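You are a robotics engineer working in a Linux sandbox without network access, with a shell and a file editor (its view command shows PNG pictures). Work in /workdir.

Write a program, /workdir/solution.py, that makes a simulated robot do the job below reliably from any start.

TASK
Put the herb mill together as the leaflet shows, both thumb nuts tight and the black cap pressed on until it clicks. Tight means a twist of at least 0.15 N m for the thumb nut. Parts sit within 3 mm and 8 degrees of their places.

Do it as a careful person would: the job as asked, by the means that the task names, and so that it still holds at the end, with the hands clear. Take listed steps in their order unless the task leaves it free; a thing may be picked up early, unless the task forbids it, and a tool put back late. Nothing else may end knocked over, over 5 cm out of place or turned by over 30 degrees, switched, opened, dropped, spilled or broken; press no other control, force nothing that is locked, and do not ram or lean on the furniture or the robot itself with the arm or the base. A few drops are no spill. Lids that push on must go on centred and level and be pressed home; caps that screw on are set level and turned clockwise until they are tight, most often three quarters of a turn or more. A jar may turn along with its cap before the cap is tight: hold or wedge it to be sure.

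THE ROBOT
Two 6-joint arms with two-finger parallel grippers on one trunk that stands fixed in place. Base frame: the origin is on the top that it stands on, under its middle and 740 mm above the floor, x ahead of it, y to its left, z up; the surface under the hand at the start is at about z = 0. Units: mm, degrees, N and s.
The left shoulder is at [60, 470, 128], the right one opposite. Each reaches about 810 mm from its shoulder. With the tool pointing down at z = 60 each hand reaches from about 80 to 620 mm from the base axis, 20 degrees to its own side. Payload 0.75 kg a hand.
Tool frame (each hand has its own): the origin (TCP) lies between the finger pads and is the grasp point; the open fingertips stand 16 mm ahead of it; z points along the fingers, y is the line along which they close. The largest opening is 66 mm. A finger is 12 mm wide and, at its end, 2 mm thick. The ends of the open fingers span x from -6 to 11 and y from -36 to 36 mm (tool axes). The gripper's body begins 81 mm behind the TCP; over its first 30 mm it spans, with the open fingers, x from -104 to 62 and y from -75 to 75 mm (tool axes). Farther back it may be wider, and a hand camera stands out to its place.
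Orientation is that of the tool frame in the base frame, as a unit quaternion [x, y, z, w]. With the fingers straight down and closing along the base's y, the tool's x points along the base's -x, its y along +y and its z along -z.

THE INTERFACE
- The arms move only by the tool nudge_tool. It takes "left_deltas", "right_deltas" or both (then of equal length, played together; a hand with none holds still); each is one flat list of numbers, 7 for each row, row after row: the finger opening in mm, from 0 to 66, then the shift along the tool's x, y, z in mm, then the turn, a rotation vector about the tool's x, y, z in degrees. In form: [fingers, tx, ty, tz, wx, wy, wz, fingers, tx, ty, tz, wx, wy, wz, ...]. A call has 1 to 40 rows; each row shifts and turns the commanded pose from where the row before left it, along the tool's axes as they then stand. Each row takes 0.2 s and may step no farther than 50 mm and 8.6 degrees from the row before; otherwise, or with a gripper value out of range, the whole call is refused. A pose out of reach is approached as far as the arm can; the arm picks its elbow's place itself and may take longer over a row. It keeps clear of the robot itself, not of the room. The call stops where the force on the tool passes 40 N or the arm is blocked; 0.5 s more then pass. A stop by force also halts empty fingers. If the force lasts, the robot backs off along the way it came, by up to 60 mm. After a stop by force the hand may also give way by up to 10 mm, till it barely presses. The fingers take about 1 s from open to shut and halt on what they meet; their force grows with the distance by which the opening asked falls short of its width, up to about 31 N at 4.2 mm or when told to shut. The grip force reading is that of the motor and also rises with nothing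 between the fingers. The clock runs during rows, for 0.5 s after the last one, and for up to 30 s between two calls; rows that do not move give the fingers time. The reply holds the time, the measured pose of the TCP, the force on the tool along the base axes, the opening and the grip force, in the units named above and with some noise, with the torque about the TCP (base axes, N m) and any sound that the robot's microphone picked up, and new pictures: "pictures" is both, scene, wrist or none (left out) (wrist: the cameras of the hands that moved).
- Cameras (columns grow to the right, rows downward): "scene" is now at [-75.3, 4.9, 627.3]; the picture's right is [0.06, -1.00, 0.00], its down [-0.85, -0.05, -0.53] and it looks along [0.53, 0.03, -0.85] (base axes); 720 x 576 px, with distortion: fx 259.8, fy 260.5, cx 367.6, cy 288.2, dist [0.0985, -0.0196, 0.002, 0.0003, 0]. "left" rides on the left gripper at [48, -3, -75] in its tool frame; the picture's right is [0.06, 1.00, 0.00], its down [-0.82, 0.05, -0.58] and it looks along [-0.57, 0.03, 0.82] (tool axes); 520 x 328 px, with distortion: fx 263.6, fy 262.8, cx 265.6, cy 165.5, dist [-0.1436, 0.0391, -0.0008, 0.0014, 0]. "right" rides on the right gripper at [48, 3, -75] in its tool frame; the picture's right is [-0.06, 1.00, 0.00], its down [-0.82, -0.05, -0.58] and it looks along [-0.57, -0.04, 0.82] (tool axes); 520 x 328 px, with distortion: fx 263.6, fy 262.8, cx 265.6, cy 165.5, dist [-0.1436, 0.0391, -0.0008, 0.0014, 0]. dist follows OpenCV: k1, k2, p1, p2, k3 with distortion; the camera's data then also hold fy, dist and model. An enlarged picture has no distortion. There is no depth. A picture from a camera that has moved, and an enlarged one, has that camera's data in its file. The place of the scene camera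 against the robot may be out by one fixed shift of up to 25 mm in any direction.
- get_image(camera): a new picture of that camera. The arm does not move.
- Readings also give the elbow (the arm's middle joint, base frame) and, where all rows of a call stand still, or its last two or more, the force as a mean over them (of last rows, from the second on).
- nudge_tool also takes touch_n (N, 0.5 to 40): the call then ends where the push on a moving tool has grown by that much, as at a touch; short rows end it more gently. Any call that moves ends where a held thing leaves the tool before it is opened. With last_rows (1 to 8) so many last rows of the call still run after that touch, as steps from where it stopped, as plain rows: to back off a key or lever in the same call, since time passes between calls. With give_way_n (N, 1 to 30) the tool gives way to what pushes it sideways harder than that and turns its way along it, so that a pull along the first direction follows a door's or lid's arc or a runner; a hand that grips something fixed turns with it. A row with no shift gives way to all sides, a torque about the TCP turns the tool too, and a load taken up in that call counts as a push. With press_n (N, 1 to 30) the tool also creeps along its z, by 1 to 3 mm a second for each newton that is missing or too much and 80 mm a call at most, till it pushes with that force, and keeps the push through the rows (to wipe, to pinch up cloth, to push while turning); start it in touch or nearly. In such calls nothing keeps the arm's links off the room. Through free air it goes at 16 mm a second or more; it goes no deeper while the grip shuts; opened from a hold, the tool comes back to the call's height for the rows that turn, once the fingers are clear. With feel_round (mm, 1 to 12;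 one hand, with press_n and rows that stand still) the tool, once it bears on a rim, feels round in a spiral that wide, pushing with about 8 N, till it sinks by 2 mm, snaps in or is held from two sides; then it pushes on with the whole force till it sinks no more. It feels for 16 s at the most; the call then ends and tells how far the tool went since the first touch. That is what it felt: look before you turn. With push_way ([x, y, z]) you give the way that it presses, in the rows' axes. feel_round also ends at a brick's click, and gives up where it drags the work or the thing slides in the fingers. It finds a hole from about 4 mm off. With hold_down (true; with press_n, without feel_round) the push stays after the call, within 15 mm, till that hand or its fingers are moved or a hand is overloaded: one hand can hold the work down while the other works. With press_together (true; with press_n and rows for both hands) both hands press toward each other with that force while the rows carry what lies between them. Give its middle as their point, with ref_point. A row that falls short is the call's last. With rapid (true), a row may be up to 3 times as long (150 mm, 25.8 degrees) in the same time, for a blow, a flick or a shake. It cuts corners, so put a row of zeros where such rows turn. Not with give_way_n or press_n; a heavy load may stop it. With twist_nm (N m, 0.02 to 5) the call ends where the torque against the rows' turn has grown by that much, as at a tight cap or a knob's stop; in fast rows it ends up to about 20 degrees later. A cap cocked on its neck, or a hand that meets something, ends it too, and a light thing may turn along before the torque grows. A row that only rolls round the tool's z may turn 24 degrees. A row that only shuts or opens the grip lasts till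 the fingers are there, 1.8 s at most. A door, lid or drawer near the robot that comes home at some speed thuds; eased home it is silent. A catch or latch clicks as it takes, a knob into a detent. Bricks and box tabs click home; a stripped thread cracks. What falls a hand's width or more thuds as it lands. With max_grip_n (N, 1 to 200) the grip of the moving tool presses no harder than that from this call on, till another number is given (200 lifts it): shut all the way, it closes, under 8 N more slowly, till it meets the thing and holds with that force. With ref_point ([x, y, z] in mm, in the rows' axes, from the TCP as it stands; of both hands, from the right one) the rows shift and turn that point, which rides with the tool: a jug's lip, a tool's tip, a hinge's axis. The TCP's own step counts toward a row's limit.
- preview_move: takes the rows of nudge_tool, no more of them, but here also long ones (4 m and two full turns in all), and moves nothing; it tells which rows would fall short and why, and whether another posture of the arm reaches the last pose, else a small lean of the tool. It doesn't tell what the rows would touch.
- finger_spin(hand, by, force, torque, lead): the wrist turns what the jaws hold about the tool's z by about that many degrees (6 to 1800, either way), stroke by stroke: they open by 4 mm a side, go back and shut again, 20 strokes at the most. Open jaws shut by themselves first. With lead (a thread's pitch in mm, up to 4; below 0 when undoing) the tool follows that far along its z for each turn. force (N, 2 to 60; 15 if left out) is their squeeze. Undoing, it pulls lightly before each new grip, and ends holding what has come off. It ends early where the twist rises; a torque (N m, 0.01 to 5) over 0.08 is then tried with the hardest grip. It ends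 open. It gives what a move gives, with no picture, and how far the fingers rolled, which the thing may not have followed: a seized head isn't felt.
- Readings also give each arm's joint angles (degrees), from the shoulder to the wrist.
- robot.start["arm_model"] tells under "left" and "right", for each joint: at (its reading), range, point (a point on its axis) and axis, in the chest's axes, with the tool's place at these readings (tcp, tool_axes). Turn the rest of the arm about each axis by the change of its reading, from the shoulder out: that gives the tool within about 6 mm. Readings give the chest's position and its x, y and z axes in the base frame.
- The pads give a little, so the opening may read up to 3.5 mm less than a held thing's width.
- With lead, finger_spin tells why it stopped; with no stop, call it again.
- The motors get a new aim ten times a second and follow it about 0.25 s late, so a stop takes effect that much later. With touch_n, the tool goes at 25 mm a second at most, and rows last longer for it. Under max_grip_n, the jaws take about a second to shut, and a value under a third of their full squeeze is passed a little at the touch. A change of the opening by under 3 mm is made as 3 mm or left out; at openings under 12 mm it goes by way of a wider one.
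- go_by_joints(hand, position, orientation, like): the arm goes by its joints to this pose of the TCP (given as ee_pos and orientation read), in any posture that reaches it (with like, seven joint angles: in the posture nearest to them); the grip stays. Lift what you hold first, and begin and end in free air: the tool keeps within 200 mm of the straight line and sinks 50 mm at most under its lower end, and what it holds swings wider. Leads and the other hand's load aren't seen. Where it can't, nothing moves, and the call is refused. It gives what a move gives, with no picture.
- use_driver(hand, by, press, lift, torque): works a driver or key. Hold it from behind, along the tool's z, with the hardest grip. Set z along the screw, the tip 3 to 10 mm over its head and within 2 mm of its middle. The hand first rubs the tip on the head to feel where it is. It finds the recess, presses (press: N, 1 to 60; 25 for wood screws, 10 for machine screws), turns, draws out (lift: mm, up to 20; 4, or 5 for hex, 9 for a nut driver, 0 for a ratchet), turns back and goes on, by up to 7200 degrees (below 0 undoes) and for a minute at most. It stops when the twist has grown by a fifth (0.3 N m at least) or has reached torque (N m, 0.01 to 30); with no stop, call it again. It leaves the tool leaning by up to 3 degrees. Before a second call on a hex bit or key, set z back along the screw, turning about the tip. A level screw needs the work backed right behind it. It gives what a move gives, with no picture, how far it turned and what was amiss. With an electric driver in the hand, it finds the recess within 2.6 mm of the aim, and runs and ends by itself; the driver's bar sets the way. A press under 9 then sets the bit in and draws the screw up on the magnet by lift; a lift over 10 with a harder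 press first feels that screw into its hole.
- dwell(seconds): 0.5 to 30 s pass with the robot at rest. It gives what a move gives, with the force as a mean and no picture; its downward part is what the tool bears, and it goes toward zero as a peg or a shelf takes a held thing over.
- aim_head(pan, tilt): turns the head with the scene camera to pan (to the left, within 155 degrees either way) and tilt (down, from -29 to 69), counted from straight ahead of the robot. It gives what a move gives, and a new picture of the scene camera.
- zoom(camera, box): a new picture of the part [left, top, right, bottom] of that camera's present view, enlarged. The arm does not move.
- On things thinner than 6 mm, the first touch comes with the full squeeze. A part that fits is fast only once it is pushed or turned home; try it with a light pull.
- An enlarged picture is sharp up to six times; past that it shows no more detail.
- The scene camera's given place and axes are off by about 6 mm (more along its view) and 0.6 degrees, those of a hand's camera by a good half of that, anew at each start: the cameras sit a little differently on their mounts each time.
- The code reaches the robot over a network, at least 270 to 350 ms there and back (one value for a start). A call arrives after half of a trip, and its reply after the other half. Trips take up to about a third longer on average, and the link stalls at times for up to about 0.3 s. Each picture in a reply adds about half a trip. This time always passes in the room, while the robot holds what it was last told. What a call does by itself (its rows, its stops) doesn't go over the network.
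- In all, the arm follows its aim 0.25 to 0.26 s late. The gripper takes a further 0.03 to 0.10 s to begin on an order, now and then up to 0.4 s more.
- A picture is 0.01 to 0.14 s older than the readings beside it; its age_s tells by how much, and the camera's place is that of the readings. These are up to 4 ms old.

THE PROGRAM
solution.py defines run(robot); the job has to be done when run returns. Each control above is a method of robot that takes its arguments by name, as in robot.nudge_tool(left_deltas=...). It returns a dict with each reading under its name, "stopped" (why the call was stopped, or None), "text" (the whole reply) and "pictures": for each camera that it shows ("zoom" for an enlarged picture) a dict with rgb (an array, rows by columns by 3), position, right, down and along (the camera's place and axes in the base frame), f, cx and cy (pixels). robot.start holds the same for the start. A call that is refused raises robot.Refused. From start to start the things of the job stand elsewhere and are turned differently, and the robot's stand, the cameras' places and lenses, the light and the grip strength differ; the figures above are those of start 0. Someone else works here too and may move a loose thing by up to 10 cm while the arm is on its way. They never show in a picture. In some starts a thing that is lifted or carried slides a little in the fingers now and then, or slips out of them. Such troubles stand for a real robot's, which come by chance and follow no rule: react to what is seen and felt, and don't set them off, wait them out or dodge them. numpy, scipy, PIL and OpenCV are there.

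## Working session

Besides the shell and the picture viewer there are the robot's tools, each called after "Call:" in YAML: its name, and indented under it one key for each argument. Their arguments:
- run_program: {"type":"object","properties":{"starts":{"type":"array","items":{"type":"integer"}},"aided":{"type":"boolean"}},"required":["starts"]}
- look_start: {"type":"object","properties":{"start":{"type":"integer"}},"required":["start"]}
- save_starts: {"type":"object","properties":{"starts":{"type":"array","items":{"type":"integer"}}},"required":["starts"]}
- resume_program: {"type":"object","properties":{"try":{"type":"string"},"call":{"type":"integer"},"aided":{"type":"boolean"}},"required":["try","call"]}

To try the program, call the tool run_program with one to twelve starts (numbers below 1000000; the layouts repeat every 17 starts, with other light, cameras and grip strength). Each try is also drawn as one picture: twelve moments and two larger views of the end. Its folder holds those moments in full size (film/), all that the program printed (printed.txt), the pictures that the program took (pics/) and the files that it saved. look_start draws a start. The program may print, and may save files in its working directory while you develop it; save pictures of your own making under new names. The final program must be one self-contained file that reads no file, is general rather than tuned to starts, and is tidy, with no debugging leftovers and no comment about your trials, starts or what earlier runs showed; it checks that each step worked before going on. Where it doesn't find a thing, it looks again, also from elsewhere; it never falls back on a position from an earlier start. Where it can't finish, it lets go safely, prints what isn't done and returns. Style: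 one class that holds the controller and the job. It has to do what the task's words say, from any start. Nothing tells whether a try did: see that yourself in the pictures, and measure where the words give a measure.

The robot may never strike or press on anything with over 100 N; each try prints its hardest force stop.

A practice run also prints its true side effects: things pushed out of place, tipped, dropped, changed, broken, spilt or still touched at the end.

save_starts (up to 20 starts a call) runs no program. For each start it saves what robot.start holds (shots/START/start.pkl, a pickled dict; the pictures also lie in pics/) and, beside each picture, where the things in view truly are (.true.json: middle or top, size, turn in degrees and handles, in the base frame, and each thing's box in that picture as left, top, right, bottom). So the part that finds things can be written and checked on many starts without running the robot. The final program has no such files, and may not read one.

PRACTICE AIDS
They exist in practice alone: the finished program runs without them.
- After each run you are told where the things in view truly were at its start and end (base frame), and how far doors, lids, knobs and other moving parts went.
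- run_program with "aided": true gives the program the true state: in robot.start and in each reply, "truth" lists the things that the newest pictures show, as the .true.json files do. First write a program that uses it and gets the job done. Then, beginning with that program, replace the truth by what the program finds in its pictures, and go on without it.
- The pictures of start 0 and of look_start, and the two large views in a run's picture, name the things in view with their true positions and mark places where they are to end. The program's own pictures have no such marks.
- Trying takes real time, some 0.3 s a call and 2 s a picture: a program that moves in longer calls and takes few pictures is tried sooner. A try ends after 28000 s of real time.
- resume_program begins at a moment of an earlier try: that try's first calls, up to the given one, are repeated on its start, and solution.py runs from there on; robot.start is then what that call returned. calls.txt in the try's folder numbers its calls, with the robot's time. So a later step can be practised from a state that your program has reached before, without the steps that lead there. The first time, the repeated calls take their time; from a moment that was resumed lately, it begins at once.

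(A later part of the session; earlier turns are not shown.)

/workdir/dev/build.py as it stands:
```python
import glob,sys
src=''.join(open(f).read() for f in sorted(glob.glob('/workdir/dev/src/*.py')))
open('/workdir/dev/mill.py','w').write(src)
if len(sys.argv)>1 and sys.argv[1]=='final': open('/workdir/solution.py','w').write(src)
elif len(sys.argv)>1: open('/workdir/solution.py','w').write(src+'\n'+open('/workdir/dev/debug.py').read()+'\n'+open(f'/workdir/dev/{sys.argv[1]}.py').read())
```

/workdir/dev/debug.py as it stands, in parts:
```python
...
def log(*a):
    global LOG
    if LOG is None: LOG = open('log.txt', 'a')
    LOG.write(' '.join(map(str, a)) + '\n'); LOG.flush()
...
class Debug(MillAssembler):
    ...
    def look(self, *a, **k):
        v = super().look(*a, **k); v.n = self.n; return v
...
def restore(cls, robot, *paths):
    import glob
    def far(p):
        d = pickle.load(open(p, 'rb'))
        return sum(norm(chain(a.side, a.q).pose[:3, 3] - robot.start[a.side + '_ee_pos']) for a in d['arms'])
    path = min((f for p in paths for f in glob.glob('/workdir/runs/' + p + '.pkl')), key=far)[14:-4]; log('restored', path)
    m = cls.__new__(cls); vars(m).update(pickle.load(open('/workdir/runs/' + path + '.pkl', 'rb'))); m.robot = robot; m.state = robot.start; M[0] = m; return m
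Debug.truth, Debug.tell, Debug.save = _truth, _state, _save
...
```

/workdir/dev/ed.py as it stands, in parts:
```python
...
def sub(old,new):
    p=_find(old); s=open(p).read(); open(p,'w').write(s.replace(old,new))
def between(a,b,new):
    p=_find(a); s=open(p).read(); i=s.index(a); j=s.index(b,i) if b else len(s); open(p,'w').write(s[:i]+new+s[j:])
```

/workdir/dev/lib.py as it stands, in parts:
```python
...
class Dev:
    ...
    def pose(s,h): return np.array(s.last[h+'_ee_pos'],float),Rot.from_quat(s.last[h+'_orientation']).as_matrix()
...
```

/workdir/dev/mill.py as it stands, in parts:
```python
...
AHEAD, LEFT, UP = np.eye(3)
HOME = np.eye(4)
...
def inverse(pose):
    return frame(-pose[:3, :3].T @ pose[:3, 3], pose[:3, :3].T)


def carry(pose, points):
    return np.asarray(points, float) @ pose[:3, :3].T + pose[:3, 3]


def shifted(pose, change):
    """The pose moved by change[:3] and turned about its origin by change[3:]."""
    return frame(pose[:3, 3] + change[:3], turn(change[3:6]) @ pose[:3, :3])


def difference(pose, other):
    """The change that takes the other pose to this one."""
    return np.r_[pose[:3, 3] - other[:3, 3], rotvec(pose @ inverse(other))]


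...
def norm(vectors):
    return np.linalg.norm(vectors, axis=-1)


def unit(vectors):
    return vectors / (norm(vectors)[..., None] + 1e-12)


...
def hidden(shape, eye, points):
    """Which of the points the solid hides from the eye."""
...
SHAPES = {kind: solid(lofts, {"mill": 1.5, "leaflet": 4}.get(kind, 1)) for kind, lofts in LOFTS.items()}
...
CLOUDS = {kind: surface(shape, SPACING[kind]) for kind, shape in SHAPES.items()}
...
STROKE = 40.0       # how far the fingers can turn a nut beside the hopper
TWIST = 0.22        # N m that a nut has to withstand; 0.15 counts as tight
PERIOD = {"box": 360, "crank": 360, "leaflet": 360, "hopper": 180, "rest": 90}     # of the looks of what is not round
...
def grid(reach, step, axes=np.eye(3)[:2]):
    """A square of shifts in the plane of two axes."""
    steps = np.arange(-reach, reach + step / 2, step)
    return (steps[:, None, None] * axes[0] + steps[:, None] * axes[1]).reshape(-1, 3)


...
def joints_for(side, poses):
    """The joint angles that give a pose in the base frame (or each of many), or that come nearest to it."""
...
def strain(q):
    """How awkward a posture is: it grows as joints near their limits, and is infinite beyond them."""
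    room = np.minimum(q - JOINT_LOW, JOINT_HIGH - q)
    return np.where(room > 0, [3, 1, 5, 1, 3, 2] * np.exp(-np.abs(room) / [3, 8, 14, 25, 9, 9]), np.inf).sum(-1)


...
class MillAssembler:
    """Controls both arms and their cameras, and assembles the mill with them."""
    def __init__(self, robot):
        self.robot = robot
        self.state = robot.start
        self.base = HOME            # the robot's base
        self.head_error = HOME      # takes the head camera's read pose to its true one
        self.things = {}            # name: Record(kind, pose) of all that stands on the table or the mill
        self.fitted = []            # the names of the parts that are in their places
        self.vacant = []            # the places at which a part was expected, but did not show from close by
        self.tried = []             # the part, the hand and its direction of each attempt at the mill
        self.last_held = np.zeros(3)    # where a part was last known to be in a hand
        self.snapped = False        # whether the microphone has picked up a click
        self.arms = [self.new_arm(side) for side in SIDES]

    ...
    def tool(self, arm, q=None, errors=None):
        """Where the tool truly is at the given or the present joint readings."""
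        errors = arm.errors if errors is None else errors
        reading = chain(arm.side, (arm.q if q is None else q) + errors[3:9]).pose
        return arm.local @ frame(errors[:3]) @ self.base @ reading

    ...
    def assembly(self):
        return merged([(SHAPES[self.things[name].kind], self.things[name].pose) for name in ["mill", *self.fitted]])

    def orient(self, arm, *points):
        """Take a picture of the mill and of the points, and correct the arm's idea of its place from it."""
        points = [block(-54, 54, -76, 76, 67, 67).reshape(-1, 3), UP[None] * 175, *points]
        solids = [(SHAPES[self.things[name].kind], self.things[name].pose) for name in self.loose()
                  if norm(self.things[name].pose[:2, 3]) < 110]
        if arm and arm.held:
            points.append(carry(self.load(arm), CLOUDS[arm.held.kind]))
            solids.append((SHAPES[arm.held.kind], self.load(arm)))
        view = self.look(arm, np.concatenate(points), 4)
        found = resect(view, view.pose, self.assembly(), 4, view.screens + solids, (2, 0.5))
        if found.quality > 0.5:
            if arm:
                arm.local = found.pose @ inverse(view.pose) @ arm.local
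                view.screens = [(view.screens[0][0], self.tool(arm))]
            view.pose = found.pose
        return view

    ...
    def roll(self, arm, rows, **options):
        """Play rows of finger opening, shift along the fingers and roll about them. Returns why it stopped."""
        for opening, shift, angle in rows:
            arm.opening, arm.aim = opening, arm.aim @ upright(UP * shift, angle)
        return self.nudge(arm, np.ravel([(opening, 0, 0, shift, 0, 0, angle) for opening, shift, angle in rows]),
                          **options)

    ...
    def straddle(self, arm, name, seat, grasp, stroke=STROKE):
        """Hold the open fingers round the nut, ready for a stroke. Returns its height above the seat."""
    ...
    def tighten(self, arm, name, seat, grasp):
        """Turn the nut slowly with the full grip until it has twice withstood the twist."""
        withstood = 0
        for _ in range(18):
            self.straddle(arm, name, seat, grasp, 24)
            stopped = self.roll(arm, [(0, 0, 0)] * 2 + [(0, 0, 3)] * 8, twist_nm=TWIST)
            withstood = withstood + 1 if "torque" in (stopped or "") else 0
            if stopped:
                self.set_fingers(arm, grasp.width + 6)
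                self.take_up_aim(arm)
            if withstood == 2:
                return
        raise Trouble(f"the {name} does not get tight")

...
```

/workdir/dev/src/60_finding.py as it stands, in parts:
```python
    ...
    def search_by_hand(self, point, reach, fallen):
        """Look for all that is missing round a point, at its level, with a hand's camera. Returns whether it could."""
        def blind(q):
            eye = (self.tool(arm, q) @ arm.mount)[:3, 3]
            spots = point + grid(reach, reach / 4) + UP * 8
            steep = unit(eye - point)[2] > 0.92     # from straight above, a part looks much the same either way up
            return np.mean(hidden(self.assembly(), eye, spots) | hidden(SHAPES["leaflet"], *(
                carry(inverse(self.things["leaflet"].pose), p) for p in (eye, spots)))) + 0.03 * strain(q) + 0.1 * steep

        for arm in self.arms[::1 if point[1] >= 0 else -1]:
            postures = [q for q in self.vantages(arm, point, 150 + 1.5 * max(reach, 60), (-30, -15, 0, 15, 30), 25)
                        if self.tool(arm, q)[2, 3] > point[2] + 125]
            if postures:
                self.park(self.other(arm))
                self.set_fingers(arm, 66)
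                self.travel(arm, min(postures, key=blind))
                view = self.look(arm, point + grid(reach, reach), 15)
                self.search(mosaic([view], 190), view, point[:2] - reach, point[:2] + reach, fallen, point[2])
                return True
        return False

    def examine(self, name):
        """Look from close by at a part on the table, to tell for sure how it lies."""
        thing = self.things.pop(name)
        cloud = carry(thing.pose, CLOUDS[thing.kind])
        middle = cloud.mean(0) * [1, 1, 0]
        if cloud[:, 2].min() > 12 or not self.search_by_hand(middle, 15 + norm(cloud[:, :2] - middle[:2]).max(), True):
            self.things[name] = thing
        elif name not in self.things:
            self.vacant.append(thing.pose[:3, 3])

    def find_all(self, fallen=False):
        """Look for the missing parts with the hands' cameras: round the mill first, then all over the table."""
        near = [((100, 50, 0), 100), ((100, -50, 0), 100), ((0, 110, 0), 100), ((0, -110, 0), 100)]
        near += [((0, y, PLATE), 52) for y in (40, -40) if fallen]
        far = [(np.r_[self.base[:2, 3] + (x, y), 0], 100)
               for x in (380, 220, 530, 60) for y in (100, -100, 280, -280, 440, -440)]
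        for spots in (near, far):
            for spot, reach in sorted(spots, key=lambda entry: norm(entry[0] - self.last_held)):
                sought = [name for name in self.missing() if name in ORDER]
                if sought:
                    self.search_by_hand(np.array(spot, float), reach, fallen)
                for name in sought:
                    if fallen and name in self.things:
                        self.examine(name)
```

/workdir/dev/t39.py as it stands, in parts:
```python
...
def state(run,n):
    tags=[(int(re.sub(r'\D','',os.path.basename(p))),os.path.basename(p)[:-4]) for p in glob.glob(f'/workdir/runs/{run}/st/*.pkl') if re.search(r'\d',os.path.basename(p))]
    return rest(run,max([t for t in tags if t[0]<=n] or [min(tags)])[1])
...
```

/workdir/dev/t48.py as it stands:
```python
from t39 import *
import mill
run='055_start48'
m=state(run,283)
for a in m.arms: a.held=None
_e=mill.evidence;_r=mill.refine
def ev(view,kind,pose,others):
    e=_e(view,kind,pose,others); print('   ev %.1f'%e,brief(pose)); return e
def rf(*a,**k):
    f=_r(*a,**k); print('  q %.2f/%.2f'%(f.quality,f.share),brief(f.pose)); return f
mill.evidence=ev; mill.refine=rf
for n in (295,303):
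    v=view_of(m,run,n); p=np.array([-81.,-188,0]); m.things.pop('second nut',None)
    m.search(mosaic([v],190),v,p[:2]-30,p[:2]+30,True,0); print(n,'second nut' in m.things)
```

```bash
cd /workdir/dev; cat t31.py | head -20; cat h.py | head -12; sed -i 's/^import mill$/G=MillAssembler.search.__globals__/; s/_e=mill.evidence;_r=mill.refine/_e=G["evidence"];_r=G["refine"]/; s/^mill.evidence=ev; mill.refine=rf/G["evidence"]=ev; G["refine"]=rf/' t48.py; python3 t48.py
```

```text
from h import *
def rest(run,tag):
    m=MillAssembler.__new__(MillAssembler); vars(m).update(pickle.load(open(f'/workdir/runs/{run}/st/{tag}.pkl','rb')))
    m.state={'left_gripper_width':m.arms[0].opening,'right_gripper_width':m.arms[1].opening}; return m
# offline helper: from h import *
import sys; sys.path.insert(0,'/workdir/dev')
exec(open('/workdir/dev/mill.py').read()); exec(open('/workdir/dev/debug.py').read())
from mont import mont
def load(p): return pickle.load(open('/workdir/runs/'+p if p.endswith('.pkl') else '/workdir/runs/'+p+'/data.pkl','rb'))
import glob
class Fake:
    Refused=Exception
def offline(layout):
    """a controller with true things, no robot"""
    D=load(glob.glob('/workdir/runs/01[89]_start%d'%layout)[0].split('/')[-1]); r=Fake(); r.start=pickle.load(open('/workdir/shots/%d/start.pkl'%layout,'rb'))
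    m=MillAssembler(r); m.base=frame(np.r_[-mill_xy(D['base']),0]); m.things=dict(mill=Record(kind='mill',pose=HOME),**true_things(D['truth0'],D['base']))
  q 0.38/1.00 [ -79.1 -182.6    0. ] t0.9 y0.0
  q 0.29/1.00 [ -77.9 -197.2   -0.4] t0.8 y0.0
  q 0.30/1.00 [ -80.5 -174.    -0.1] t0.5 y-0.0
  q 0.20/1.00 [ -99.3 -171.5   -0.1] t0.1 y0.0
  q 0.15/1.00 [ -59.8 -183.4   -0.1] t0.2 y-0.0
  q 0.40/1.00 [ -81.8 -184.8   13.7] t178.4 y-180.0
  q 0.32/1.00 [ -74.1 -195.    13.8] t179.7 y-180.0
  q 0.20/1.00 [-105.6 -165.5   13.9] t179.8 y180.0
  q 0.16/1.00 [-103.7 -177.2   14. ] t179.2 y180.0
  q 0.08/1.00 [ -68.4 -171.2   13.9] t179.5 y180.0
  q 0.84/1.00 [ -84.9 -193.8   12. ] t89.8 y32.4
   ev 49.3 [ -84.9 -193.8   12. ] t89.8 y32.4
  q 0.76/1.00 [ -84.3 -192.9   12.4] t87.3 y34.3
   ev 35.4 [ -84.3 -192.9   12.4] t87.3 y34.3
  q 0.39/1.00 [ -72.1 -197.9   11. ] t89.1 y128.0
  q 0.55/1.00 [ -75.4 -175.8   11.5] t90.8 y41.9
  q 0.36/1.00 [ -74.1 -195.4   11.4] t90.5 y-35.8
295 True
  q 0.48/1.00 [ -77.7 -184.4   -0. ] t0.6 y0.0
  q 0.28/1.00 [ -77.9 -197.5   -0. ] t0.3 y0.0
  q 0.33/1.00 [ -80.6 -173.9   -0.1] t0.5 y-0.0
  q 0.23/1.00 [ -99.1 -172.8    0.1] t0.4 y0.0
  q 0.13/1.00 [ -58.6 -185.     0. ] t0.1 y-0.0
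  q 0.41/1.00 [ -81.3 -180.1   13.9] t178.9 y-180.0
  q 0.35/1.00 [ -74.2 -194.9   14. ] t179.5 y-180.0
  q 0.22/1.00 [-105.1 -176.5   14.2] t179.6 y-180.0
  q 0.23/0.75 [-114.3 -161.7   14. ] t179.8 y180.0
  q 0.08/1.00 [ -68.4 -170.9   13.8] t179.5 y180.0
  q 0.73/1.00 [ -83.5 -193.9   11.7] t87.8 y32.7
  q 0.74/1.00 [ -83.5 -193.9   11.7] t87.9 y32.8
  q 0.49/1.00 [ -80.8 -198.3   11.4] t89.9 y31.1
  q 0.76/1.00 [ -70.9 -181.7   12.5] t91.3 y39.0
   ev 32.5 [ -70.9 -181.7   12.5] t91.3 y39.0
  q 0.42/1.00 [ -73.6 -194.9   11.4] t90.4 y-33.5
303 False
```

```bash
cd /workdir/runs; for s in 56 57; do sed -n '/checkpoint cap /,$p' 055_start$s/log.txt | grep -v "orient q" | cut -c1-170 | tail -42 | head -30; echo; done; grep -B8 -A6 "PRINT Attempt 1 to fit the ring" 055_start52/log.txt | cut -c1-200
```

```text
 #539 push 2.4 tip [-126.2   -0.4   17.5] F [-8.6, 2.2, 3.2] q [  73.    9.  120.    1.   32. -131.]
 #540 push 3.6 tip [-123.5    0.3   17.4] F [-6.6, 1.8, 1.1] q [  73.    9.  120.   -1.   32. -130.]
 #541 push 3.6 tip [-103.8    2.5   18.6] F [-1.1, 2.9, 2.1] q [  71.    9.  120.   -3.   31. -129.]
 #542 push 2.3 tip [-98.2   2.8  15. ] F [-9.8, 12.9, 13.2] q [  74.   10.  122.  -18.   28. -124.]
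 #543 push 2.3 tip [-97.4   2.9  14.3] F [-14.2, 18.2, 13.4] q [  74.   10.  122.  -20.   29. -122.]
 #544 push 3.5 tip [-96.9   2.7  14.3] F [-13.1, 13.9, 12.4] q [  74.   10.  122.  -21.   28. -123.]
 #548 let_go t1306 tool [-126.4   19.    75.1] F [ 1.5 -1.2 -2.3] Mz 0.04 w 7.9 lag [ 0.3 -1.2 -0.7  0.   0.2 -0.2]
 #552 search_slot box q 0.91/0.44 [-34.3  -0.5   7.1] t0.3 y1.6 | true [-35.   0.   8.] t0 y2
 #552 search_slot box q 0.92/0.45 [-34.3  -0.3   7.1] t0.3 y1.9 | true [-35.   0.   8.] t0 y2
 #552 search_slot box q 0.92/0.45 [-34.3  -0.3   7.1] t0.3 y1.9 | true [-35.   0.   8.] t0 y2
 #552 search_slot box q 0.91/0.44 [-34.3  -0.5   7.2] t0.3 y1.6 | true [-35.   0.   8.] t0 y2
 #552 search_slot box q 0.90/0.44 [-34.4  -0.9   7.3] t0.4 y1.1 | true [-35.   0.   8.] t0 y2
 #552 search_slot box q 0.90/0.44 [-34.4  -0.9   7.3] t0.4 y1.1 | true [-35.   0.   8.] t0 y2
PRINT Attempt 1 to fit the box failed: the box is not home.
=== checkpoint trouble552 call 552 clock 1318.8 cpu 128
 #553 search_slot box q 0.91/0.44 [-34.3  -0.5   7.1] t0.3 y1.5 | true [-35.   0.   8.] t0 y2
 #553 search_slot box q 0.91/0.45 [-34.3  -0.3   7.1] t0.2 y1.9 | true [-35.   0.   8.] t0 y2
 #553 search_slot box q 0.91/0.45 [-34.3  -0.3   7.1] t0.2 y1.9 | true [-35.   0.   8.] t0 y2
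 #553 search_slot box q 0.91/0.44 [-34.3  -0.6   7.2] t0.3 y1.5 | true [-35.   0.   8.] t0 y2
 #553 search_slot box q 0.91/0.44 [-34.4  -0.9   7.3] t0.4 y1.1 | true [-35.   0.   8.] t0 y2
 #553 search_slot box q 0.91/0.44 [-34.4  -0.9   7.3] t0.4 y1.1 | true [-35.   0.   8.] t0 y2
STOCK {'spindle rest': '[  69.1 -160.1    0. ] t0.1 y-0.2', 'box': '[-34.2  -0.4   7.1] t0.3 y1.8'} missing []
=== checkpoint stock559 call 559 clock 1318.8 cpu 134
 #562 push_home box q 0.65/0.20 [-34.6  -3.9   6.9] t0.4 y-1.9 | true [-35.   0.   8.] t0 y2
 #565 settle t1356 tool [-103.3   -0.2   30.9] F [0.2 0.5 2.1] Mz -0.05 w 0.0 lag [-0.1 -0.2 -0.5  1.2 -0.  -1.1]
 #569 push 1.2 tip [-79.   -4.   16.5] F [-1.5, 3.2, -0.3] q [ 70.   9. 125. -17.  18.  30.]
 #570 push 0.9 tip [-73.1  -5.1  17. ] F [-3.3, 3.7, 1.3] q [ 69.  10. 124. -13.  18.  26.]
 #571 push 0.9 tip [-73.4  -6.4  17. ] F [-8.5, 7.1, 4.0] q [ 69.  10. 124. -11.  18.  23.]
 #572 push 2.1 tip [-73.2  -6.3  16.9] F [-10.3, 7.4, 6.4] q [ 69.  10. 124. -12.  18.  23.]
 #573 push 3.3 tip [-73.1  -6.4  16.8] F [-13.8, 9.6, 6.5] q [ 69.  10. 124. -11.  18.  23.]

 #516 settle t1251 tool [-155.4    5.2   36.8] F [0.  0.9 0.1] Mz -0.08 w 0.0 lag [ 0.1 -0.7 -0.4  0.5 -0.4  0.3]
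 #522 push 1.2 tip [-125.9   -2.8   18.7] F [-7.9, 6.3, 9.2] q [  74.    9.  121.    0.   30. -131.]
 #523 push 2.4 tip [-125.7   -2.7   18.7] F [-10.3, 8.9, 6.0] q [  74.    9.  121.    0.   30. -131.]
 #524 push 3.6 tip [-125.    -2.3   18.5] F [-12.0, 9.3, 6.8] q [  74.    9.  121.   -1.   30. -130.]
 #528 let_go t1269 tool [-138.    17.    80.3] F [ 0.3 -0.9 -3.1] Mz -0.02 w 8.1 lag [-0.3 -1.4 -0.3  0.2 -0.7  0.1]
 #531 search_slot box q 0.94/0.60 [-61.2  -1.7   7.3] t0.2 y3.2 | true [-61.  -2.   8.] t0 y3
 #531 search_slot box q 0.95/0.60 [-61.2  -1.8   7.4] t0.1 y3.0 | true [-61.  -2.   8.] t0 y3
 #531 search_slot box q 0.94/0.60 [-61.   -1.7   7.1] t0.2 y3.2 | true [-61.  -2.   8.] t0 y3
 #531 search_slot box q 0.95/0.60 [-61.1  -1.8   7.2] t0.2 y3.0 | true [-61.  -2.   8.] t0 y3
 #531 search_slot box q 0.63/0.55 [-52.5  -1.3   7.3] t0.6 y3.4 | true [-61.  -2.   8.] t0 y3
 #531 search_slot box q 0.64/0.64 [-69.2  -2.2   7.3] t0.3 y3.3 | true [-61.  -2.   8.] t0 y3
PRINT Attempt 1 to fit the box failed: the box is not home.
=== checkpoint trouble531 call 531 clock 1278.0 cpu 106
 #532 search_slot box q 0.94/0.60 [-61.2  -1.7   7.3] t0.2 y3.2 | true [-61.  -2.   8.] t0 y3
 #532 search_slot box q 0.95/0.60 [-61.2  -1.8   7.4] t0.1 y3.0 | true [-61.  -2.   8.] t0 y3
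 #532 search_slot box q 0.94/0.60 [-61.   -1.7   7.1] t0.2 y3.2 | true [-61.  -2.   8.] t0 y3
 #532 search_slot box q 0.95/0.60 [-61.1  -1.8   7.2] t0.2 y3.0 | true [-61.  -2.   8.] t0 y3
 #532 search_slot box q 0.62/0.55 [-52.5  -1.3   7.3] t0.6 y3.4 | true [-61.  -2.   8.] t0 y3
 #532 search_slot box q 0.66/0.64 [-68.9  -2.2   7.3] t0.6 y3.3 | true [-61.  -2.   8.] t0 y3
STOCK {'spindle rest': '[  69.1 -159.9    0. ] t0.1 y-0.3', 'box': '[-61.1  -1.6   7.4] t0.2 y3.2'} missing []
=== checkpoint stock538 call 538 clock 1278.0 cpu 112
 #541 push_home box q 0.88/0.35 [-62.7  -1.1   7.4] t0.4 y3.2 | true [-61.  -2.   8.] t0 y3
 #543 settle t1313 tool [-130.3   -0.1   40.3] F [ 2.  -2.3  0. ] Mz 0.03 w 0.0 lag [-0.1 -0.9 -0.   0.5 -0.5  0.1]
 #547 push 1.2 tip [-120.7   -5.9   23.1] F [-7.3, 6.2, 6.7] q [  70.   10.  118.   12.   34. -137.]
 #548 push 2.4 tip [-120.4   -5.8   23. ] F [-8.9, 5.8, 6.9] q [  70.   10.  118.   11.   34. -137.]
 #549 push 3.6 tip [-98.9  -2.   23.1] F [-1.7, 2.9, 1.2] q [  68.   10.  118.   10.   33. -136.]
 #550 push 2.1 tip [-82.   -5.7  18. ] F [0.6, 0.1, 1.8] q [  71.   11.  120.  -14.   26. -129.]
 #551 push 1.4 tip [-75.3  -6.2  14.4] F [-5.0, 3.8, 5.2] q [  74.   11.  122.  -34.   24. -118.]
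 #552 push 1.4 tip [-75.1  -6.4  14.3] F [-10.1, 10.0, 6.2] q [  74.   11.  123.  -35.   24. -118.]
 #553 push 2.6 tip [-75.1  -6.4  14. ] F [-11.1, 8.5, 6.7] q [  74.   11.  122.  -34.   24. -120.]

 #125 settle t309 [ 0.4 -0.2 78.4] t0.9 y-89.6 F [-0.6  3.3 -2.1] Mz -0.05 w 44.7 lag [ 0.3 -1.  -0.9  0.3 -0.2  0.3]
 #126 descend t311 [ 0.6 -0.1 76.9] t1.1 y-89.7 F [-2.8  7.6 11.5] Mz -0.05 w 44.7 lag [ 0.3  0.5 -0.5  0.2 -0.1  0.3]
  #127 nudge_tool the left tool went since the first touch: [-1.1, 5.5, -7.6] | stopped in row 4 (left hand): it sank and bears again, or is held from two sides; the commanded pose is now the measured
 #128 bear t324 [-0.6  5.4 69.6] t1.6 y-88.4 F [-2.3  2.8 -2.2] Mz -0.01 w 44.7 lag [ 0.1 -1.  -0.8  0.4 -0.4  0. ]
 #129 bring t326 [ 0.2  4.5 68.4] t0.5 y-90.1 F [-7.2 11.7  9.1] Mz 0.18 w 44.7 lag [ 0.8  0.5 -1.1  0.1 -0.9 -0.2]
 #132 let_go t331 tool [  1.4  18.8 141.7] F [-0.1  0.4 -2.4] Mz 0.05 w 59.7 lag [-0.3 -1.6 -1.2 -0.1  0.1  0.1]
 #133 orient q 0.62 [ 0.36 -0.83 -0.35 -0.12 -0.22 -0.18]
 #133 confirm ring q 0.47/0.75 [-0.2  0.  64.7] t5.4 y-90.0 | true [ 0.  0. 68.] t0 y-11
PRINT Attempt 1 to fit the ring failed: the ring does not sit in its place.
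=== checkpoint trouble133 call 133 clock 331.4 cpu 56
 #141 orient q 0.91 [-0.22  1.16  0.17 -0.08 -0.02 -0.05]
 #141 confirm ring q 0.90/0.78 [-0.1  0.1 67.4] t0.3 y-90.0 | true [ 0.  0. 68.] t0 y-11
STOCK {'hopper': '[ 34.4 379.1   0. ] t0.1 y75.5', 'box': '[-214.7  202.2    0. ] t0.3 y8.2', 'lid': '[-134.5  315.7    0. ] t0.1 y-0.0', 'spindle rest': '[  68.9 -159.5    0. ] t0.1 y89.8', 'collar':
=== checkpoint stock141 call 141 clock 338.2 cpu 61
=== checkpoint ring call 141 clock 338.2 cpu 61
```

```bash
cd /workdir/dev; cp -r src src_055; cat > e.py <<'E'
from ed import *
sub('''                arm.local = found.pose @ inverse(view.pose) @ arm.local
''','''                arm.local = shifted(HOME, difference(found.pose @ inverse(view.pose) @ arm.local, HOME))
''')
sub('TWIST = 0.22 ','TWIST = 0.19 ')
sub('''        for _ in range(18):
            self.straddle(arm, name, seat, grasp, 24)''','''        for _ in range(24):
            self.straddle(arm, name, seat, grasp, 24)''')
sub('''        self.tried = []             # the part''','''        self.glances = []           # the place looked at and the direction of each search with a hand's camera
        self.tried = []             # the part''')
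between('''        def blind(q):''','''        for arm in self.arms[::1 if point[1] >= 0 else -1]:''','''        def blind(q):
            eye = (self.tool(arm, q) @ arm.mount)[:3, 3]
            spots = point + grid(reach, reach / 4) + UP * 8
            unseen = hidden(self.assembly(), eye, spots) | hidden(SHAPES["leaflet"], *(
                carry(inverse(self.things["leaflet"].pose), p) for p in (eye, spots)))
            steep = unit(eye - point)[2] > 0.92     # from straight above, a part looks much the same either way up
            stale = sum(norm(point - place) < 25 and unit(eye - point) @ way > 0.87 for place, way in self.glances)
            return unseen.mean() + 0.03 * strain(q) + 0.1 * steep + 0.25 * stale

''')
sub('''                view = self.look(arm, point + grid(reach, reach), 15)
''','''                view = self.look(arm, point + grid(reach, reach), 15)
                self.glances.append((point, unit(view.pose[:3, 3] - point)))
''')
between('''    def examine(self, name):''','''    def find_all(self''','''    def examine(self, name):
        """Look from close by at a part on the table, if need be from several sides, to tell for sure how it lies."""
        thing = self.things.pop(name)
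        cloud = carry(thing.pose, CLOUDS[thing.kind])
        middle = cloud.mean(0) * [1, 1, 0]
        for _ in range(3):
            if cloud[:, 2].min() > 12 or not self.search_by_hand(middle, 15 + norm(cloud[:, :2] - middle[:2]).max(), True):
                self.things[name] = thing
            if name in self.things:
                return
        self.vacant.append(thing.pose[:3, 3])

''')
E
python3 e.py; sed -n '/def search_by_hand/,/def find_all/p' src/60_finding.py; cat ed.py; cat x9.py
cat >> debug.py <<'E'
def _roll(self, arm, rows, **k):
    r = MillAssembler.roll(self, arm, rows, **k)
    if k: log(' #%d' % self.n, 'twist Mz %.2f' % self.state[arm.side + '_ft_torque'][2], 'lag %.2f' % (joints_for(arm.side, arm.aim) - arm.q)[5], 'grip', self.state[arm.side + '_finger_force'], 'STOP' if r else '')
    return r
Debug.roll = _roll
E
sed -i 's/m.robot = robot; m.state = robot.start; M\[0\] = m; return m/m.robot = robot; m.state = robot.start; M[0] = m; vars(m).setdefault("glances", []); return m/' debug.py
```

```text
    def search_by_hand(self, point, reach, fallen):
        """Look for all that is missing round a point, at its level, with a hand's camera. Returns whether it could."""
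        def blind(q):
            eye = (self.tool(arm, q) @ arm.mount)[:3, 3]
            spots = point + grid(reach, reach / 4) + UP * 8
            unseen = hidden(self.assembly(), eye, spots) | hidden(SHAPES["leaflet"], *(
                carry(inverse(self.things["leaflet"].pose), p) for p in (eye, spots)))
            steep = unit(eye - point)[2] > 0.92     # from straight above, a part looks much the same either way up
            stale = sum(norm(point - place) < 25 and unit(eye - point) @ way > 0.87 for place, way in self.glances)
            return unseen.mean() + 0.03 * strain(q) + 0.1 * steep + 0.25 * stale

        for arm in self.arms[::1 if point[1] >= 0 else -1]:
            postures = [q for q in self.vantages(arm, point, 150 + 1.5 * max(reach, 60), (-30, -15, 0, 15, 30), 25)
                        if self.tool(arm, q)[2, 3] > point[2] + 125]
            if postures:
                self.park(self.other(arm))
                self.set_fingers(arm, 66)
                self.travel(arm, min(postures, key=blind))
                view = self.look(arm, point + grid(reach, reach), 15)
                self.glances.append((point, unit(view.pose[:3, 3] - point)))
                self.search(mosaic([view], 190), view, point[:2] - reach, point[:2] + reach, fallen, point[2])
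                return True
        return False

    def examine(self, name):
        """Look from close by at a part on the table, if need be from several sides, to tell for sure how it lies."""
        thing = self.things.pop(name)
        cloud = carry(thing.pose, CLOUDS[thing.kind])
        middle = cloud.mean(0) * [1, 1, 0]
        for _ in range(3):
            if cloud[:, 2].min() > 12 or not self.search_by_hand(middle, 15 + norm(cloud[:, :2] - middle[:2]).max(), True):
                self.things[name] = thing
            if name in self.things:
                return
        self.vacant.append(thing.pose[:3, 3])

    def find_all(self, fallen=False):
import glob
def _find(text):
    hits=[p for p in sorted(glob.glob('/workdir/dev/src/*.py')) if text in open(p).read()]
    assert len(hits)==1 and open(hits[0]).read().count(text)==1,(hits,text[:70]); return hits[0]
def sub(old,new):
    p=_find(old); s=open(p).read(); open(p,'w').write(s.replace(old,new))
def between(a,b,new):
    p=_find(a); s=open(p).read(); i=s.index(a); j=s.index(b,i) if b else len(s); open(p,'w').write(s[:i]+new+s[j:])
def run(robot): go(Debug(robot))
```

```bash
cd /workdir/dev; python3 - <<'E'
from ed import *
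sub('''        for _ in range(3):
            if cloud[:, 2].min() > 12''','''        for _ in range(2):
            if cloud[:, 2].min() > 12''')
sub("if need be from several sides","if need be from two sides")
E
python3 build.py x9; cat x13.py; cat t26.py; cat t46.py; grep -h "slipped" /workdir/runs/0{43,46,51,55}_*/printed.txt | sort | uniq -c
```

```text
_print = lambda *a, **k: None
def drop(m,name,rng):
    kind=KIND[name]; spots=m.free_spots(name); room=m.surroundings([name])
    E=m.holds(name,[seat_at(m.things[name].pose@t) for t in twins(kind)],grasps(kind)); plan=m.best_hold(name,E,m.things[name].pose,room)
    m.take(name,plan); arm=plan.arm; room=m.surroundings()
    for _ in range(4000):
        spot=spots[rng.integers(min(len(spots),120))]
        R=Rotation.random(random_state=rng).as_matrix(); P=frame(axes=R); P[:3,3]=spot+UP*rng.uniform(60,110)-R@CLOUDS[kind].mean(0)
        q=m.joints(arm,P@inverse(arm.held.pose))
        if 45<slant(P)<125 and strain(q)<3 and m.clearance(arm,q,room)>20: break
    else: log('NO DROP POSE')
    m.travel(arm,q); op=arm.held.grasp.opening; arm.held=None; m.set_fingers(arm,op); m.call('dwell',seconds=3)
def recover(m,name,again):
    m.take_stock(name)
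    if name not in m.things: raise Stuck('not seen')
    log('LIES',name,brief(m.things[name].pose))
    k=KIND[name]
    seats=[seat_at(slot(depth), slot(-12), raised(slot(-12), 30), cost=150 / depth) for depth in (16, 24, 36, 48)] if k=='box' else m.seats(name)
    ch=[g for g in grasps(k) if k!='nut' or slant(g.pose)>179]
    room=m.surroundings([name]); E=m.holds(name,seats,ch) or m.holds(name,[seat_at(upright(s,y)) for s in m.free_spots(name)[:10] for y in range(0,360,30)],ch)
    for _ in range(5):
        if slant(m.things[name].pose)<10 and k!='spindle': return
        plan=m.best_hold(name,E,m.things[name].pose,m.surroundings([name]))
        if plan: return m.fit_part(name,False) if k=='spindle' else None
        plan=m.plan_relay(name,E); m.take(name,plan); m.put_down(plan.arm,plan.seat.pose); log('NOW',name,brief(m.things[name].pose))
    raise Stuck('five relays')
def run(robot):
    m=Debug(robot); m.prepare(False); m.ready=True; rng=np.random.default_rng(int(abs(robot.start['left_ee_pos'][0]*10+robot.start['right_ee_pos'][1]*1000)))
    names=['spindle','first nut','cap']+list(rng.permutation(['ring','lid','crank','hopper','box','collar'])[:3])
    for name in map(str,names):
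        t0=time.process_time(); n0=m.n
        try:
            for _ in range(3):
                try: drop(m,name,rng); break
                except Trouble as t:
                    log('drop trouble',t); m.take_stock(name)
                    if slant(m.things[name].pose)>20: break
            m.persist('recover '+name,partial(recover,m,name)); log('RESULT ok',name,m.n-n0,'calls, cpu %.0f'%(time.process_time()-t0))
        except Trouble: log('RESULT FAILED',name,m.n-n0,'calls, cpu %.0f'%(time.process_time()-t0))
        except Exception: log('RESULT EXC',name,traceback.format_exc())
        try: m.clear_hands(); m.look(None); m.truth(name)
        except Exception: log(traceback.format_exc())
from h import *
import time,sys
for L in map(int,sys.argv[1:]):
  m=offline(L); s='L%d:'%L; t=time.time()
  for n in ORDER:
    k=KIND[n]
    if n not in m.things: s+=' %s?'%n; m.things[n]=Record(kind=k,pose=m.seats(n)[0].pose); m.fitted.append(n); continue
    if k=='box': seats=[seat_at(slot(depth), slot(-12), raised(slot(-12), 30), cost=150 / depth) for depth in (16, 24, 36, 48)]
    else: seats=m.seats(n)
    ch=[g for g in grasps(k) if k!='nut' or slant(g.pose)>179]
    E=m.holds(n,seats,ch); p=m.best_hold(n,E,m.things[n].pose,m.surroundings([n])); s+=' '+n[:3]+':'
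    if not p and E:
      try: r=m.plan_relay(n,E); s+='R%.0f,'%r.cost; p=m.best_hold(n,E,r.seat.pose,m.surroundings([n]))
      except Trouble: s+='NORELAY'
    s+='%s%.0f/%.0f'%(p.arm.side[0],p.cost,180-slant(p.grasp.pose)) if p else 'NONE(%d)'%len(E)
    if k=='box':
      d=p.seat.pose[0,3]+102 if p else 24
      if p: s+=' w%.0f d%.0f'%(p.grasp.width,d)
      try: a,w=m.plan_push(n,d); s+=' push '+a.side[0]
      except Trouble: s+=' NOPUSH'
    m.things[n].pose=p.seat.pose if p else seats[0].pose; m.fitted.append(n)
  print(s,'%.0fs'%(time.time()-t),flush=True)
from h import *
def upto(L,last):
    m=offline(L)
    for n in ORDER[:ORDER.index(last)]: m.things[n].pose=m.seats(n)[0].pose; m.fitted.append(n)
    return m
if __name__=='__main__':
  for name in ('collar','second nut'):
    m=upto(8,name); room=m.surroundings([name]); print(name,m.things[name].pose[:3,3]); k=KIND[name]
    for g in grasps(k,True):
        best=[]
        for a in m.arms:
            for t in twins(k):
                T=m.things[name].pose@t@g.pose; q=m.joints(a,T)
                if within_limits(q): best.append((round(m.clearance(a,q,room,g.opening),1),round(float(m.awkwardness(a,[T],g.opening,room)),1),a.side[0],q.round().tolist()))
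        print('lean %.0f'%(180-slant(g.pose)),'cam %.1f'%g.pose[2,0],'cost %.1f'%g.cost,sorted(best,reverse=True)[:2])
      1 Attempt 1 at the crank failed: the crank slipped out of the fingers.
      1 Attempt 1 at the first nut failed: the first nut slipped out of the fingers.
      1 Attempt 1 at the hopper failed: the hopper slipped out of the fingers.
      1 Attempt 1 at the second nut failed: the second nut slipped out of the fingers.
      1 Attempt 1 to fit the collar failed: the collar slipped out of the fingers.
      1 Attempt 1 to fit the first nut failed: the first nut slipped out of the fingers.
      3 Attempt 1 to fit the hopper failed: the hopper slipped out of the fingers.
      3 Attempt 1 to fit the ring failed: the ring slipped out of the fingers.
      3 Attempt 1 to fit the second nut failed: the second nut slipped out of the fingers.
      1 Attempt 2 to fit the first nut failed: the first nut slipped out of the fingers.
      2 Attempt 2 to fit the second nut failed: the second nut slipped out of the fingers.
      1 Attempt 4 at the second nut failed: the second nut slipped out of the fingers.
```

```bash
cd /workdir/dev; python3 t26.py 5 6 11 14 8; python3 t46.py; cat x11.py; grep "PLAN box" /workdir/runs/055_*/log.txt | cut -c15-220; grep "^missing" /workdir/runs/055_start59/log.txt -A2 | cut -c1-300
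```

```text
L5: spi:l0/24 rin:l2/24 hop:l1/16 fir:r7/0 sec:R6,l5/0 lid:l1/24 col:r2/40 cra:l4/16 cap:r2/40 box:l18/0 w58 d16 push l 24s
L6: spi:l0/24 rin:l2/24 hop:l1/16 fir:r7/0 sec:R7,l5/0 lid:l1/24 col:r2/32 cra:r8/24 cap:l1/24 box:l18/0 w58 d16 push l 21s
L11: spi:r1/24 rin:r2/24 hop:l1/16 fir:r4/0 sec:R6,l3/0 lid:l2/24 col:r1/24 cra:r5/16 cap:r1/24 box:R20,l17/21 w8 d24 push l 29s
L14: spi:l4/48 rin:l2/24 hop:l1/16 fir:r8/0 sec:R5,l4/0 lid:l1/24 col:r2/40 cra:r7/24 cap:r2/40 box:l17/21 w8 d16 push l 20s
L8: spi:r2/32 rin:r3/32 hop:l1/16 fir:r7/0 sec:R10,NONE(1) lid:l1/24 col:NORELAYNONE(29) cra:r8/24 cap:r2/32 box:NONE(0) NOPUSH 31s
collar [-145.   49.    0.]
lean 0 cam 0.0 cost 1.2 []
lean 8 cam -0.1 cost 1.6 []
lean 8 cam 0.1 cost 0.8 []
lean 16 cam -0.3 cost 2.1 []
lean 16 cam 0.3 cost 0.5 []
lean 24 cam -0.4 cost 2.6 []
lean 24 cam 0.4 cost 0.2 []
lean 32 cam -0.5 cost 3.1 [(-7.4, inf, 'l', [72.0, 7.0, 133.0, 50.0, 41.0, -112.0]), (-7.5, inf, 'l', [75.0, 4.0, 138.0, 57.0, 31.0, -103.0])]
lean 32 cam 0.5 cost 0.7 [(-8.0, inf, 'l', [72.0, 7.0, 133.0, 50.0, 41.0, 68.0]), (-8.1, inf, 'l', [75.0, 4.0, 138.0, 57.0, 31.0, 77.0])]
lean 40 cam -0.6 cost 3.6 [(-14.8, inf, 'l', [71.0, 5.0, 142.0, 75.0, 35.0, -125.0]), (-14.9, inf, 'l', [67.0, 14.0, 127.0, 52.0, 55.0, -130.0])]
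lean 40 cam 0.6 cost 1.2 [(-15.7, inf, 'l', [71.0, 5.0, 142.0, 75.0, 35.0, 55.0]), (-15.9, inf, 'l', [68.0, 10.0, 135.0, 62.0, 45.0, 53.0])]
lean 48 cam -0.7 cost 5.1 [(-18.5, inf, 'l', [66.0, 8.0, 144.0, 88.0, 42.0, -142.0]), (-21.0, inf, 'l', [65.0, 23.0, 118.0, 48.0, 69.0, -140.0])]
lean 48 cam 0.7 cost 2.7 [(-18.5, inf, 'l', [66.0, 8.0, 144.0, 88.0, 42.0, 38.0]), (-21.0, inf, 'l', [63.0, 18.0, 127.0, 58.0, 60.0, 41.0])]
lean 56 cam -0.8 cost 5.7 [(-18.5, inf, 'l', [62.0, 13.0, 146.0, 97.0, 51.0, -155.0]), (-20.8, inf, 'l', [59.0, 17.0, 137.0, 77.0, 58.0, -149.0])]
lean 56 cam 0.8 cost 3.3 [(np.float64(-25.5), inf, 'l', [62.0, 13.0, 146.0, 97.0, 51.0, 25.0]), (np.float64(-25.5), inf, 'l', [60.0, 22.0, 127.0, 63.0, 66.0, 34.0])]
lean 90 cam -1.0 cost 5.0 [(np.float64(-66.0), inf, 'l', [63.0, 52.0, 98.0, 57.0, 107.0, -155.0]), (np.float64(-66.0), inf, 'l', [59.0, 48.0, 109.0, 66.0, 100.0, -160.0])]
lean 90 cam 1.0 cost 4.3 [(np.float64(-108.0), inf, 'l', [63.0, 52.0, 98.0, 57.0, 107.0, 25.0]), (np.float64(-108.0), inf, 'l', [59.0, 48.0, 109.0, 66.0, 100.0, 20.0])]
lean 116 cam 0.9 cost 5.9 []
lean 116 cam -0.9 cost 5.9 []
lean 124 cam 0.8 cost 5.7 []
lean 124 cam -0.8 cost 5.7 []
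lean 132 cam 0.7 cost 5.6 []
lean 132 cam -0.7 cost 5.6 []
lean 140 cam 0.6 cost 5.5 []
lean 140 cam -0.6 cost 5.5 []
lean 160 cam -0.3 cost 5.2 []
lean 160 cam 0.3 cost 5.2 []
lean 180 cam -0.0 cost 5.0 []
lean 180 cam 0.0 cost 5.0 []
second nut [-198. -217.    0.]
lean 0 cam 0.0 cost 0.0 []
lean 8 cam -0.1 cost 0.4 []
lean 8 cam 0.1 cost 0.4 []
lean 16 cam -0.3 cost 0.8 []
lean 16 cam 0.3 cost 0.8 []
lean 24 cam -0.4 cost 1.3 []
lean 24 cam 0.4 cost 1.3 []
lean 32 cam -0.5 cost 1.8 []
lean 32 cam 0.5 cost 1.8 []
lean 40 cam -0.6 cost 2.3 [(np.float64(3.5), 3.5, 'r', [76.0, 12.0, 130.0, 55.0, 52.0, -129.0])]
lean 40 cam 0.6 cost 2.3 [(np.float64(4.3), 3.5, 'r', [76.0, 12.0, 130.0, 55.0, 52.0, 51.0])]
lean 48 cam -0.7 cost 3.8 [(-0.9, inf, 'r', [73.0, 11.0, 140.0, 76.0, 48.0, -139.0]), (-1.2, inf, 'r', [72.0, 15.0, 131.0, 62.0, 57.0, -139.0])]
lean 48 cam 0.7 cost 3.8 [(-2.2, inf, 'r', [72.0, 15.0, 131.0, 62.0, 57.0, 41.0]), (-2.3, inf, 'r', [73.0, 11.0, 140.0, 76.0, 48.0, 41.0])]
lean 56 cam -0.8 cost 4.3 [(-8.1, inf, 'r', [69.0, 15.0, 141.0, 83.0, 55.0, -150.0]), (-9.9, inf, 'r', [68.0, 20.0, 131.0, 67.0, 63.0, -147.0])]
lean 56 cam 0.8 cost 4.3 [(np.float64(-23.4), inf, 'r', [73.0, 30.0, 110.0, 46.0, 81.0, 34.0]), (np.float64(-23.4), inf, 'r', [70.0, 25.0, 120.0, 55.0, 72.0, 34.0])]
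lean 48 cam -0.7 cost 3.4 [(-2.6, inf, 'r', [73.0, 11.0, 139.0, 77.0, 48.0, -140.0]), (-2.6, inf, 'r', [72.0, 16.0, 131.0, 62.0, 57.0, -139.0])]
lean 48 cam 0.7 cost 3.4 [(np.float64(-4.0), inf, 'r', [73.0, 11.0, 139.0, 77.0, 48.0, 40.0]), (np.float64(-4.0), inf, 'r', [72.0, 16.0, 131.0, 62.0, 57.0, 41.0])]
lean 56 cam -0.8 cost 3.8 [(-9.5, inf, 'r', [69.0, 16.0, 140.0, 84.0, 55.0, -151.0]), (-10.2, inf, 'r', [71.0, 25.0, 121.0, 56.0, 72.0, -146.0])]
lean 56 cam 0.8 cost 3.8 [(np.float64(-25.4), inf, 'r', [73.0, 30.0, 111.0, 46.0, 81.0, 34.0]), (np.float64(-25.4), inf, 'r', [71.0, 25.0, 121.0, 56.0, 72.0, 34.0])]
lean 90 cam -1.0 cost 5.0 [(np.float64(-62.7), inf, 'r', [66.0, 47.0, 113.0, 68.0, 98.0, -162.0]), (np.float64(-62.8), inf, 'r', [74.0, 54.0, 91.0, 51.0, 114.0, -154.0])]
lean 90 cam 1.0 cost 5.0 [(np.float64(-104.7), inf, 'r', [70.0, 50.0, 102.0, 59.0, 105.0, 23.0]), (np.float64(-104.7), inf, 'r', [66.0, 47.0, 113.0, 68.0, 98.0, 18.0])]
lean 116 cam 0.9 cost 5.9 []
lean 116 cam -0.9 cost 5.9 []
lean 124 cam 0.8 cost 5.7 []
lean 124 cam -0.8 cost 5.7 []
lean 132 cam 0.7 cost 5.6 []
lean 132 cam -0.7 cost 5.6 []
lean 140 cam 0.6 cost 5.5 []
lean 140 cam -0.6 cost 5.5 []
lean 160 cam -0.3 cost 5.2 []
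lean 160 cam 0.3 cost 5.2 []
lean 180 cam -0.0 cost 5.0 []
lean 180 cam 0.0 cost 5.0 []
def run(robot):
    m=prepare(robot); go(m,['box'])
055_start49/log.txt:PLAN box left cost 10.7 lean 7 to [-78.   0.   7.] w 58 [array([  21.,   17.,  107.,   -0.,   47., -163.]), array([  68.,   19.,  101.,   -6.,   55., -109.])]
055_start50/log.txt:PLAN box left cost 10.0 lean 7 to [-78.   0.   7.] w 58 [array([  41.,   27.,   89.,   -6.,   61., -131.]), array([  69.,   29.,   85.,   -7.,   66., -107.])]
055_start51/log.txt:PLAN box left cost 12.1 lean 7 to [-78.   0.   7.] w 58 [array([ 58.,   1., 129.,   8.,  48., 103.]), array([  71.,   28.,   86.,   -8.,   63., -103.])]
055_start52/log.txt:PLAN box left cost 11.9 lean 28 to [  5. 163.   0.] w 58 [array([ 50.,  -4., 142.,  23.,  62.,  42.]), array([ 29.,  22., 103.,  21.,  73.,  48.])]
055_start52/log.txt:PLAN box left cost 10.2 lean 7 to [-78.   0.   7.] w 58 [array([ 47.,  12., 115., -12.,  52., -97.]), array([  69.,   21.,   98.,  -11.,   58., -106.])]
055_start54/log.txt:PLAN box left cost 13.6 lean 0 to [-86.   0.   7.] w 58 [array([ 65.,  18., 104.,  -3.,  58.,  43.]), array([  69.,   30.,   83.,   -3.,   68., -113.])]
055_start55/log.txt:PLAN box left cost 12.4 lean 7 to [-78.   0.   7.] w 58 [array([ 69.,  13., 112.,  -8.,  58., -45.]), array([  71.,   28.,   86.,   -9.,   62., -103.])]
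055_start56/log.txt:PLAN box left cost 16.6 lean 0 to [-86.   0.   7.] w 58 [array([ 54.,  -4., 134.,   1.,  50., 100.]), array([  72.,   19.,  101.,    1.,   60., -105.])]
055_start57/log.txt:PLAN box left cost 18.1 lean 0 to [-86.   0.   7.] w 58 [array([ 51., -17., 150.,   2.,  46., -99.]), array([  72.,   18.,  104.,    2.,   57., -106.])]
missing [] [array([21.85, 10.49, -0.22, -1.8 , -0.15,  0.15,  4.06,  2.26,  0.36, -5.94, -0.57,  4.51, -0.09, -0.09, -0.03]), array([18.01,  4.61,  0.26, -0.79,  0.07,  0.34,  1.76,  0.74, -1.28, -6.58,  0.96, -1.95,  0.16, -0.09,  0.04])]
=== checkpoint ready call 48 clock 119.8 cpu 36
PLAN spindle right cost 1.7 lean 32 to [ 0.  0. 53.] w 9.6 [array([  65.,    6.,  121.,   29.,   70., -130.]), array([ 68.,  31.,  71.,  27.,  59., -63.])]
```

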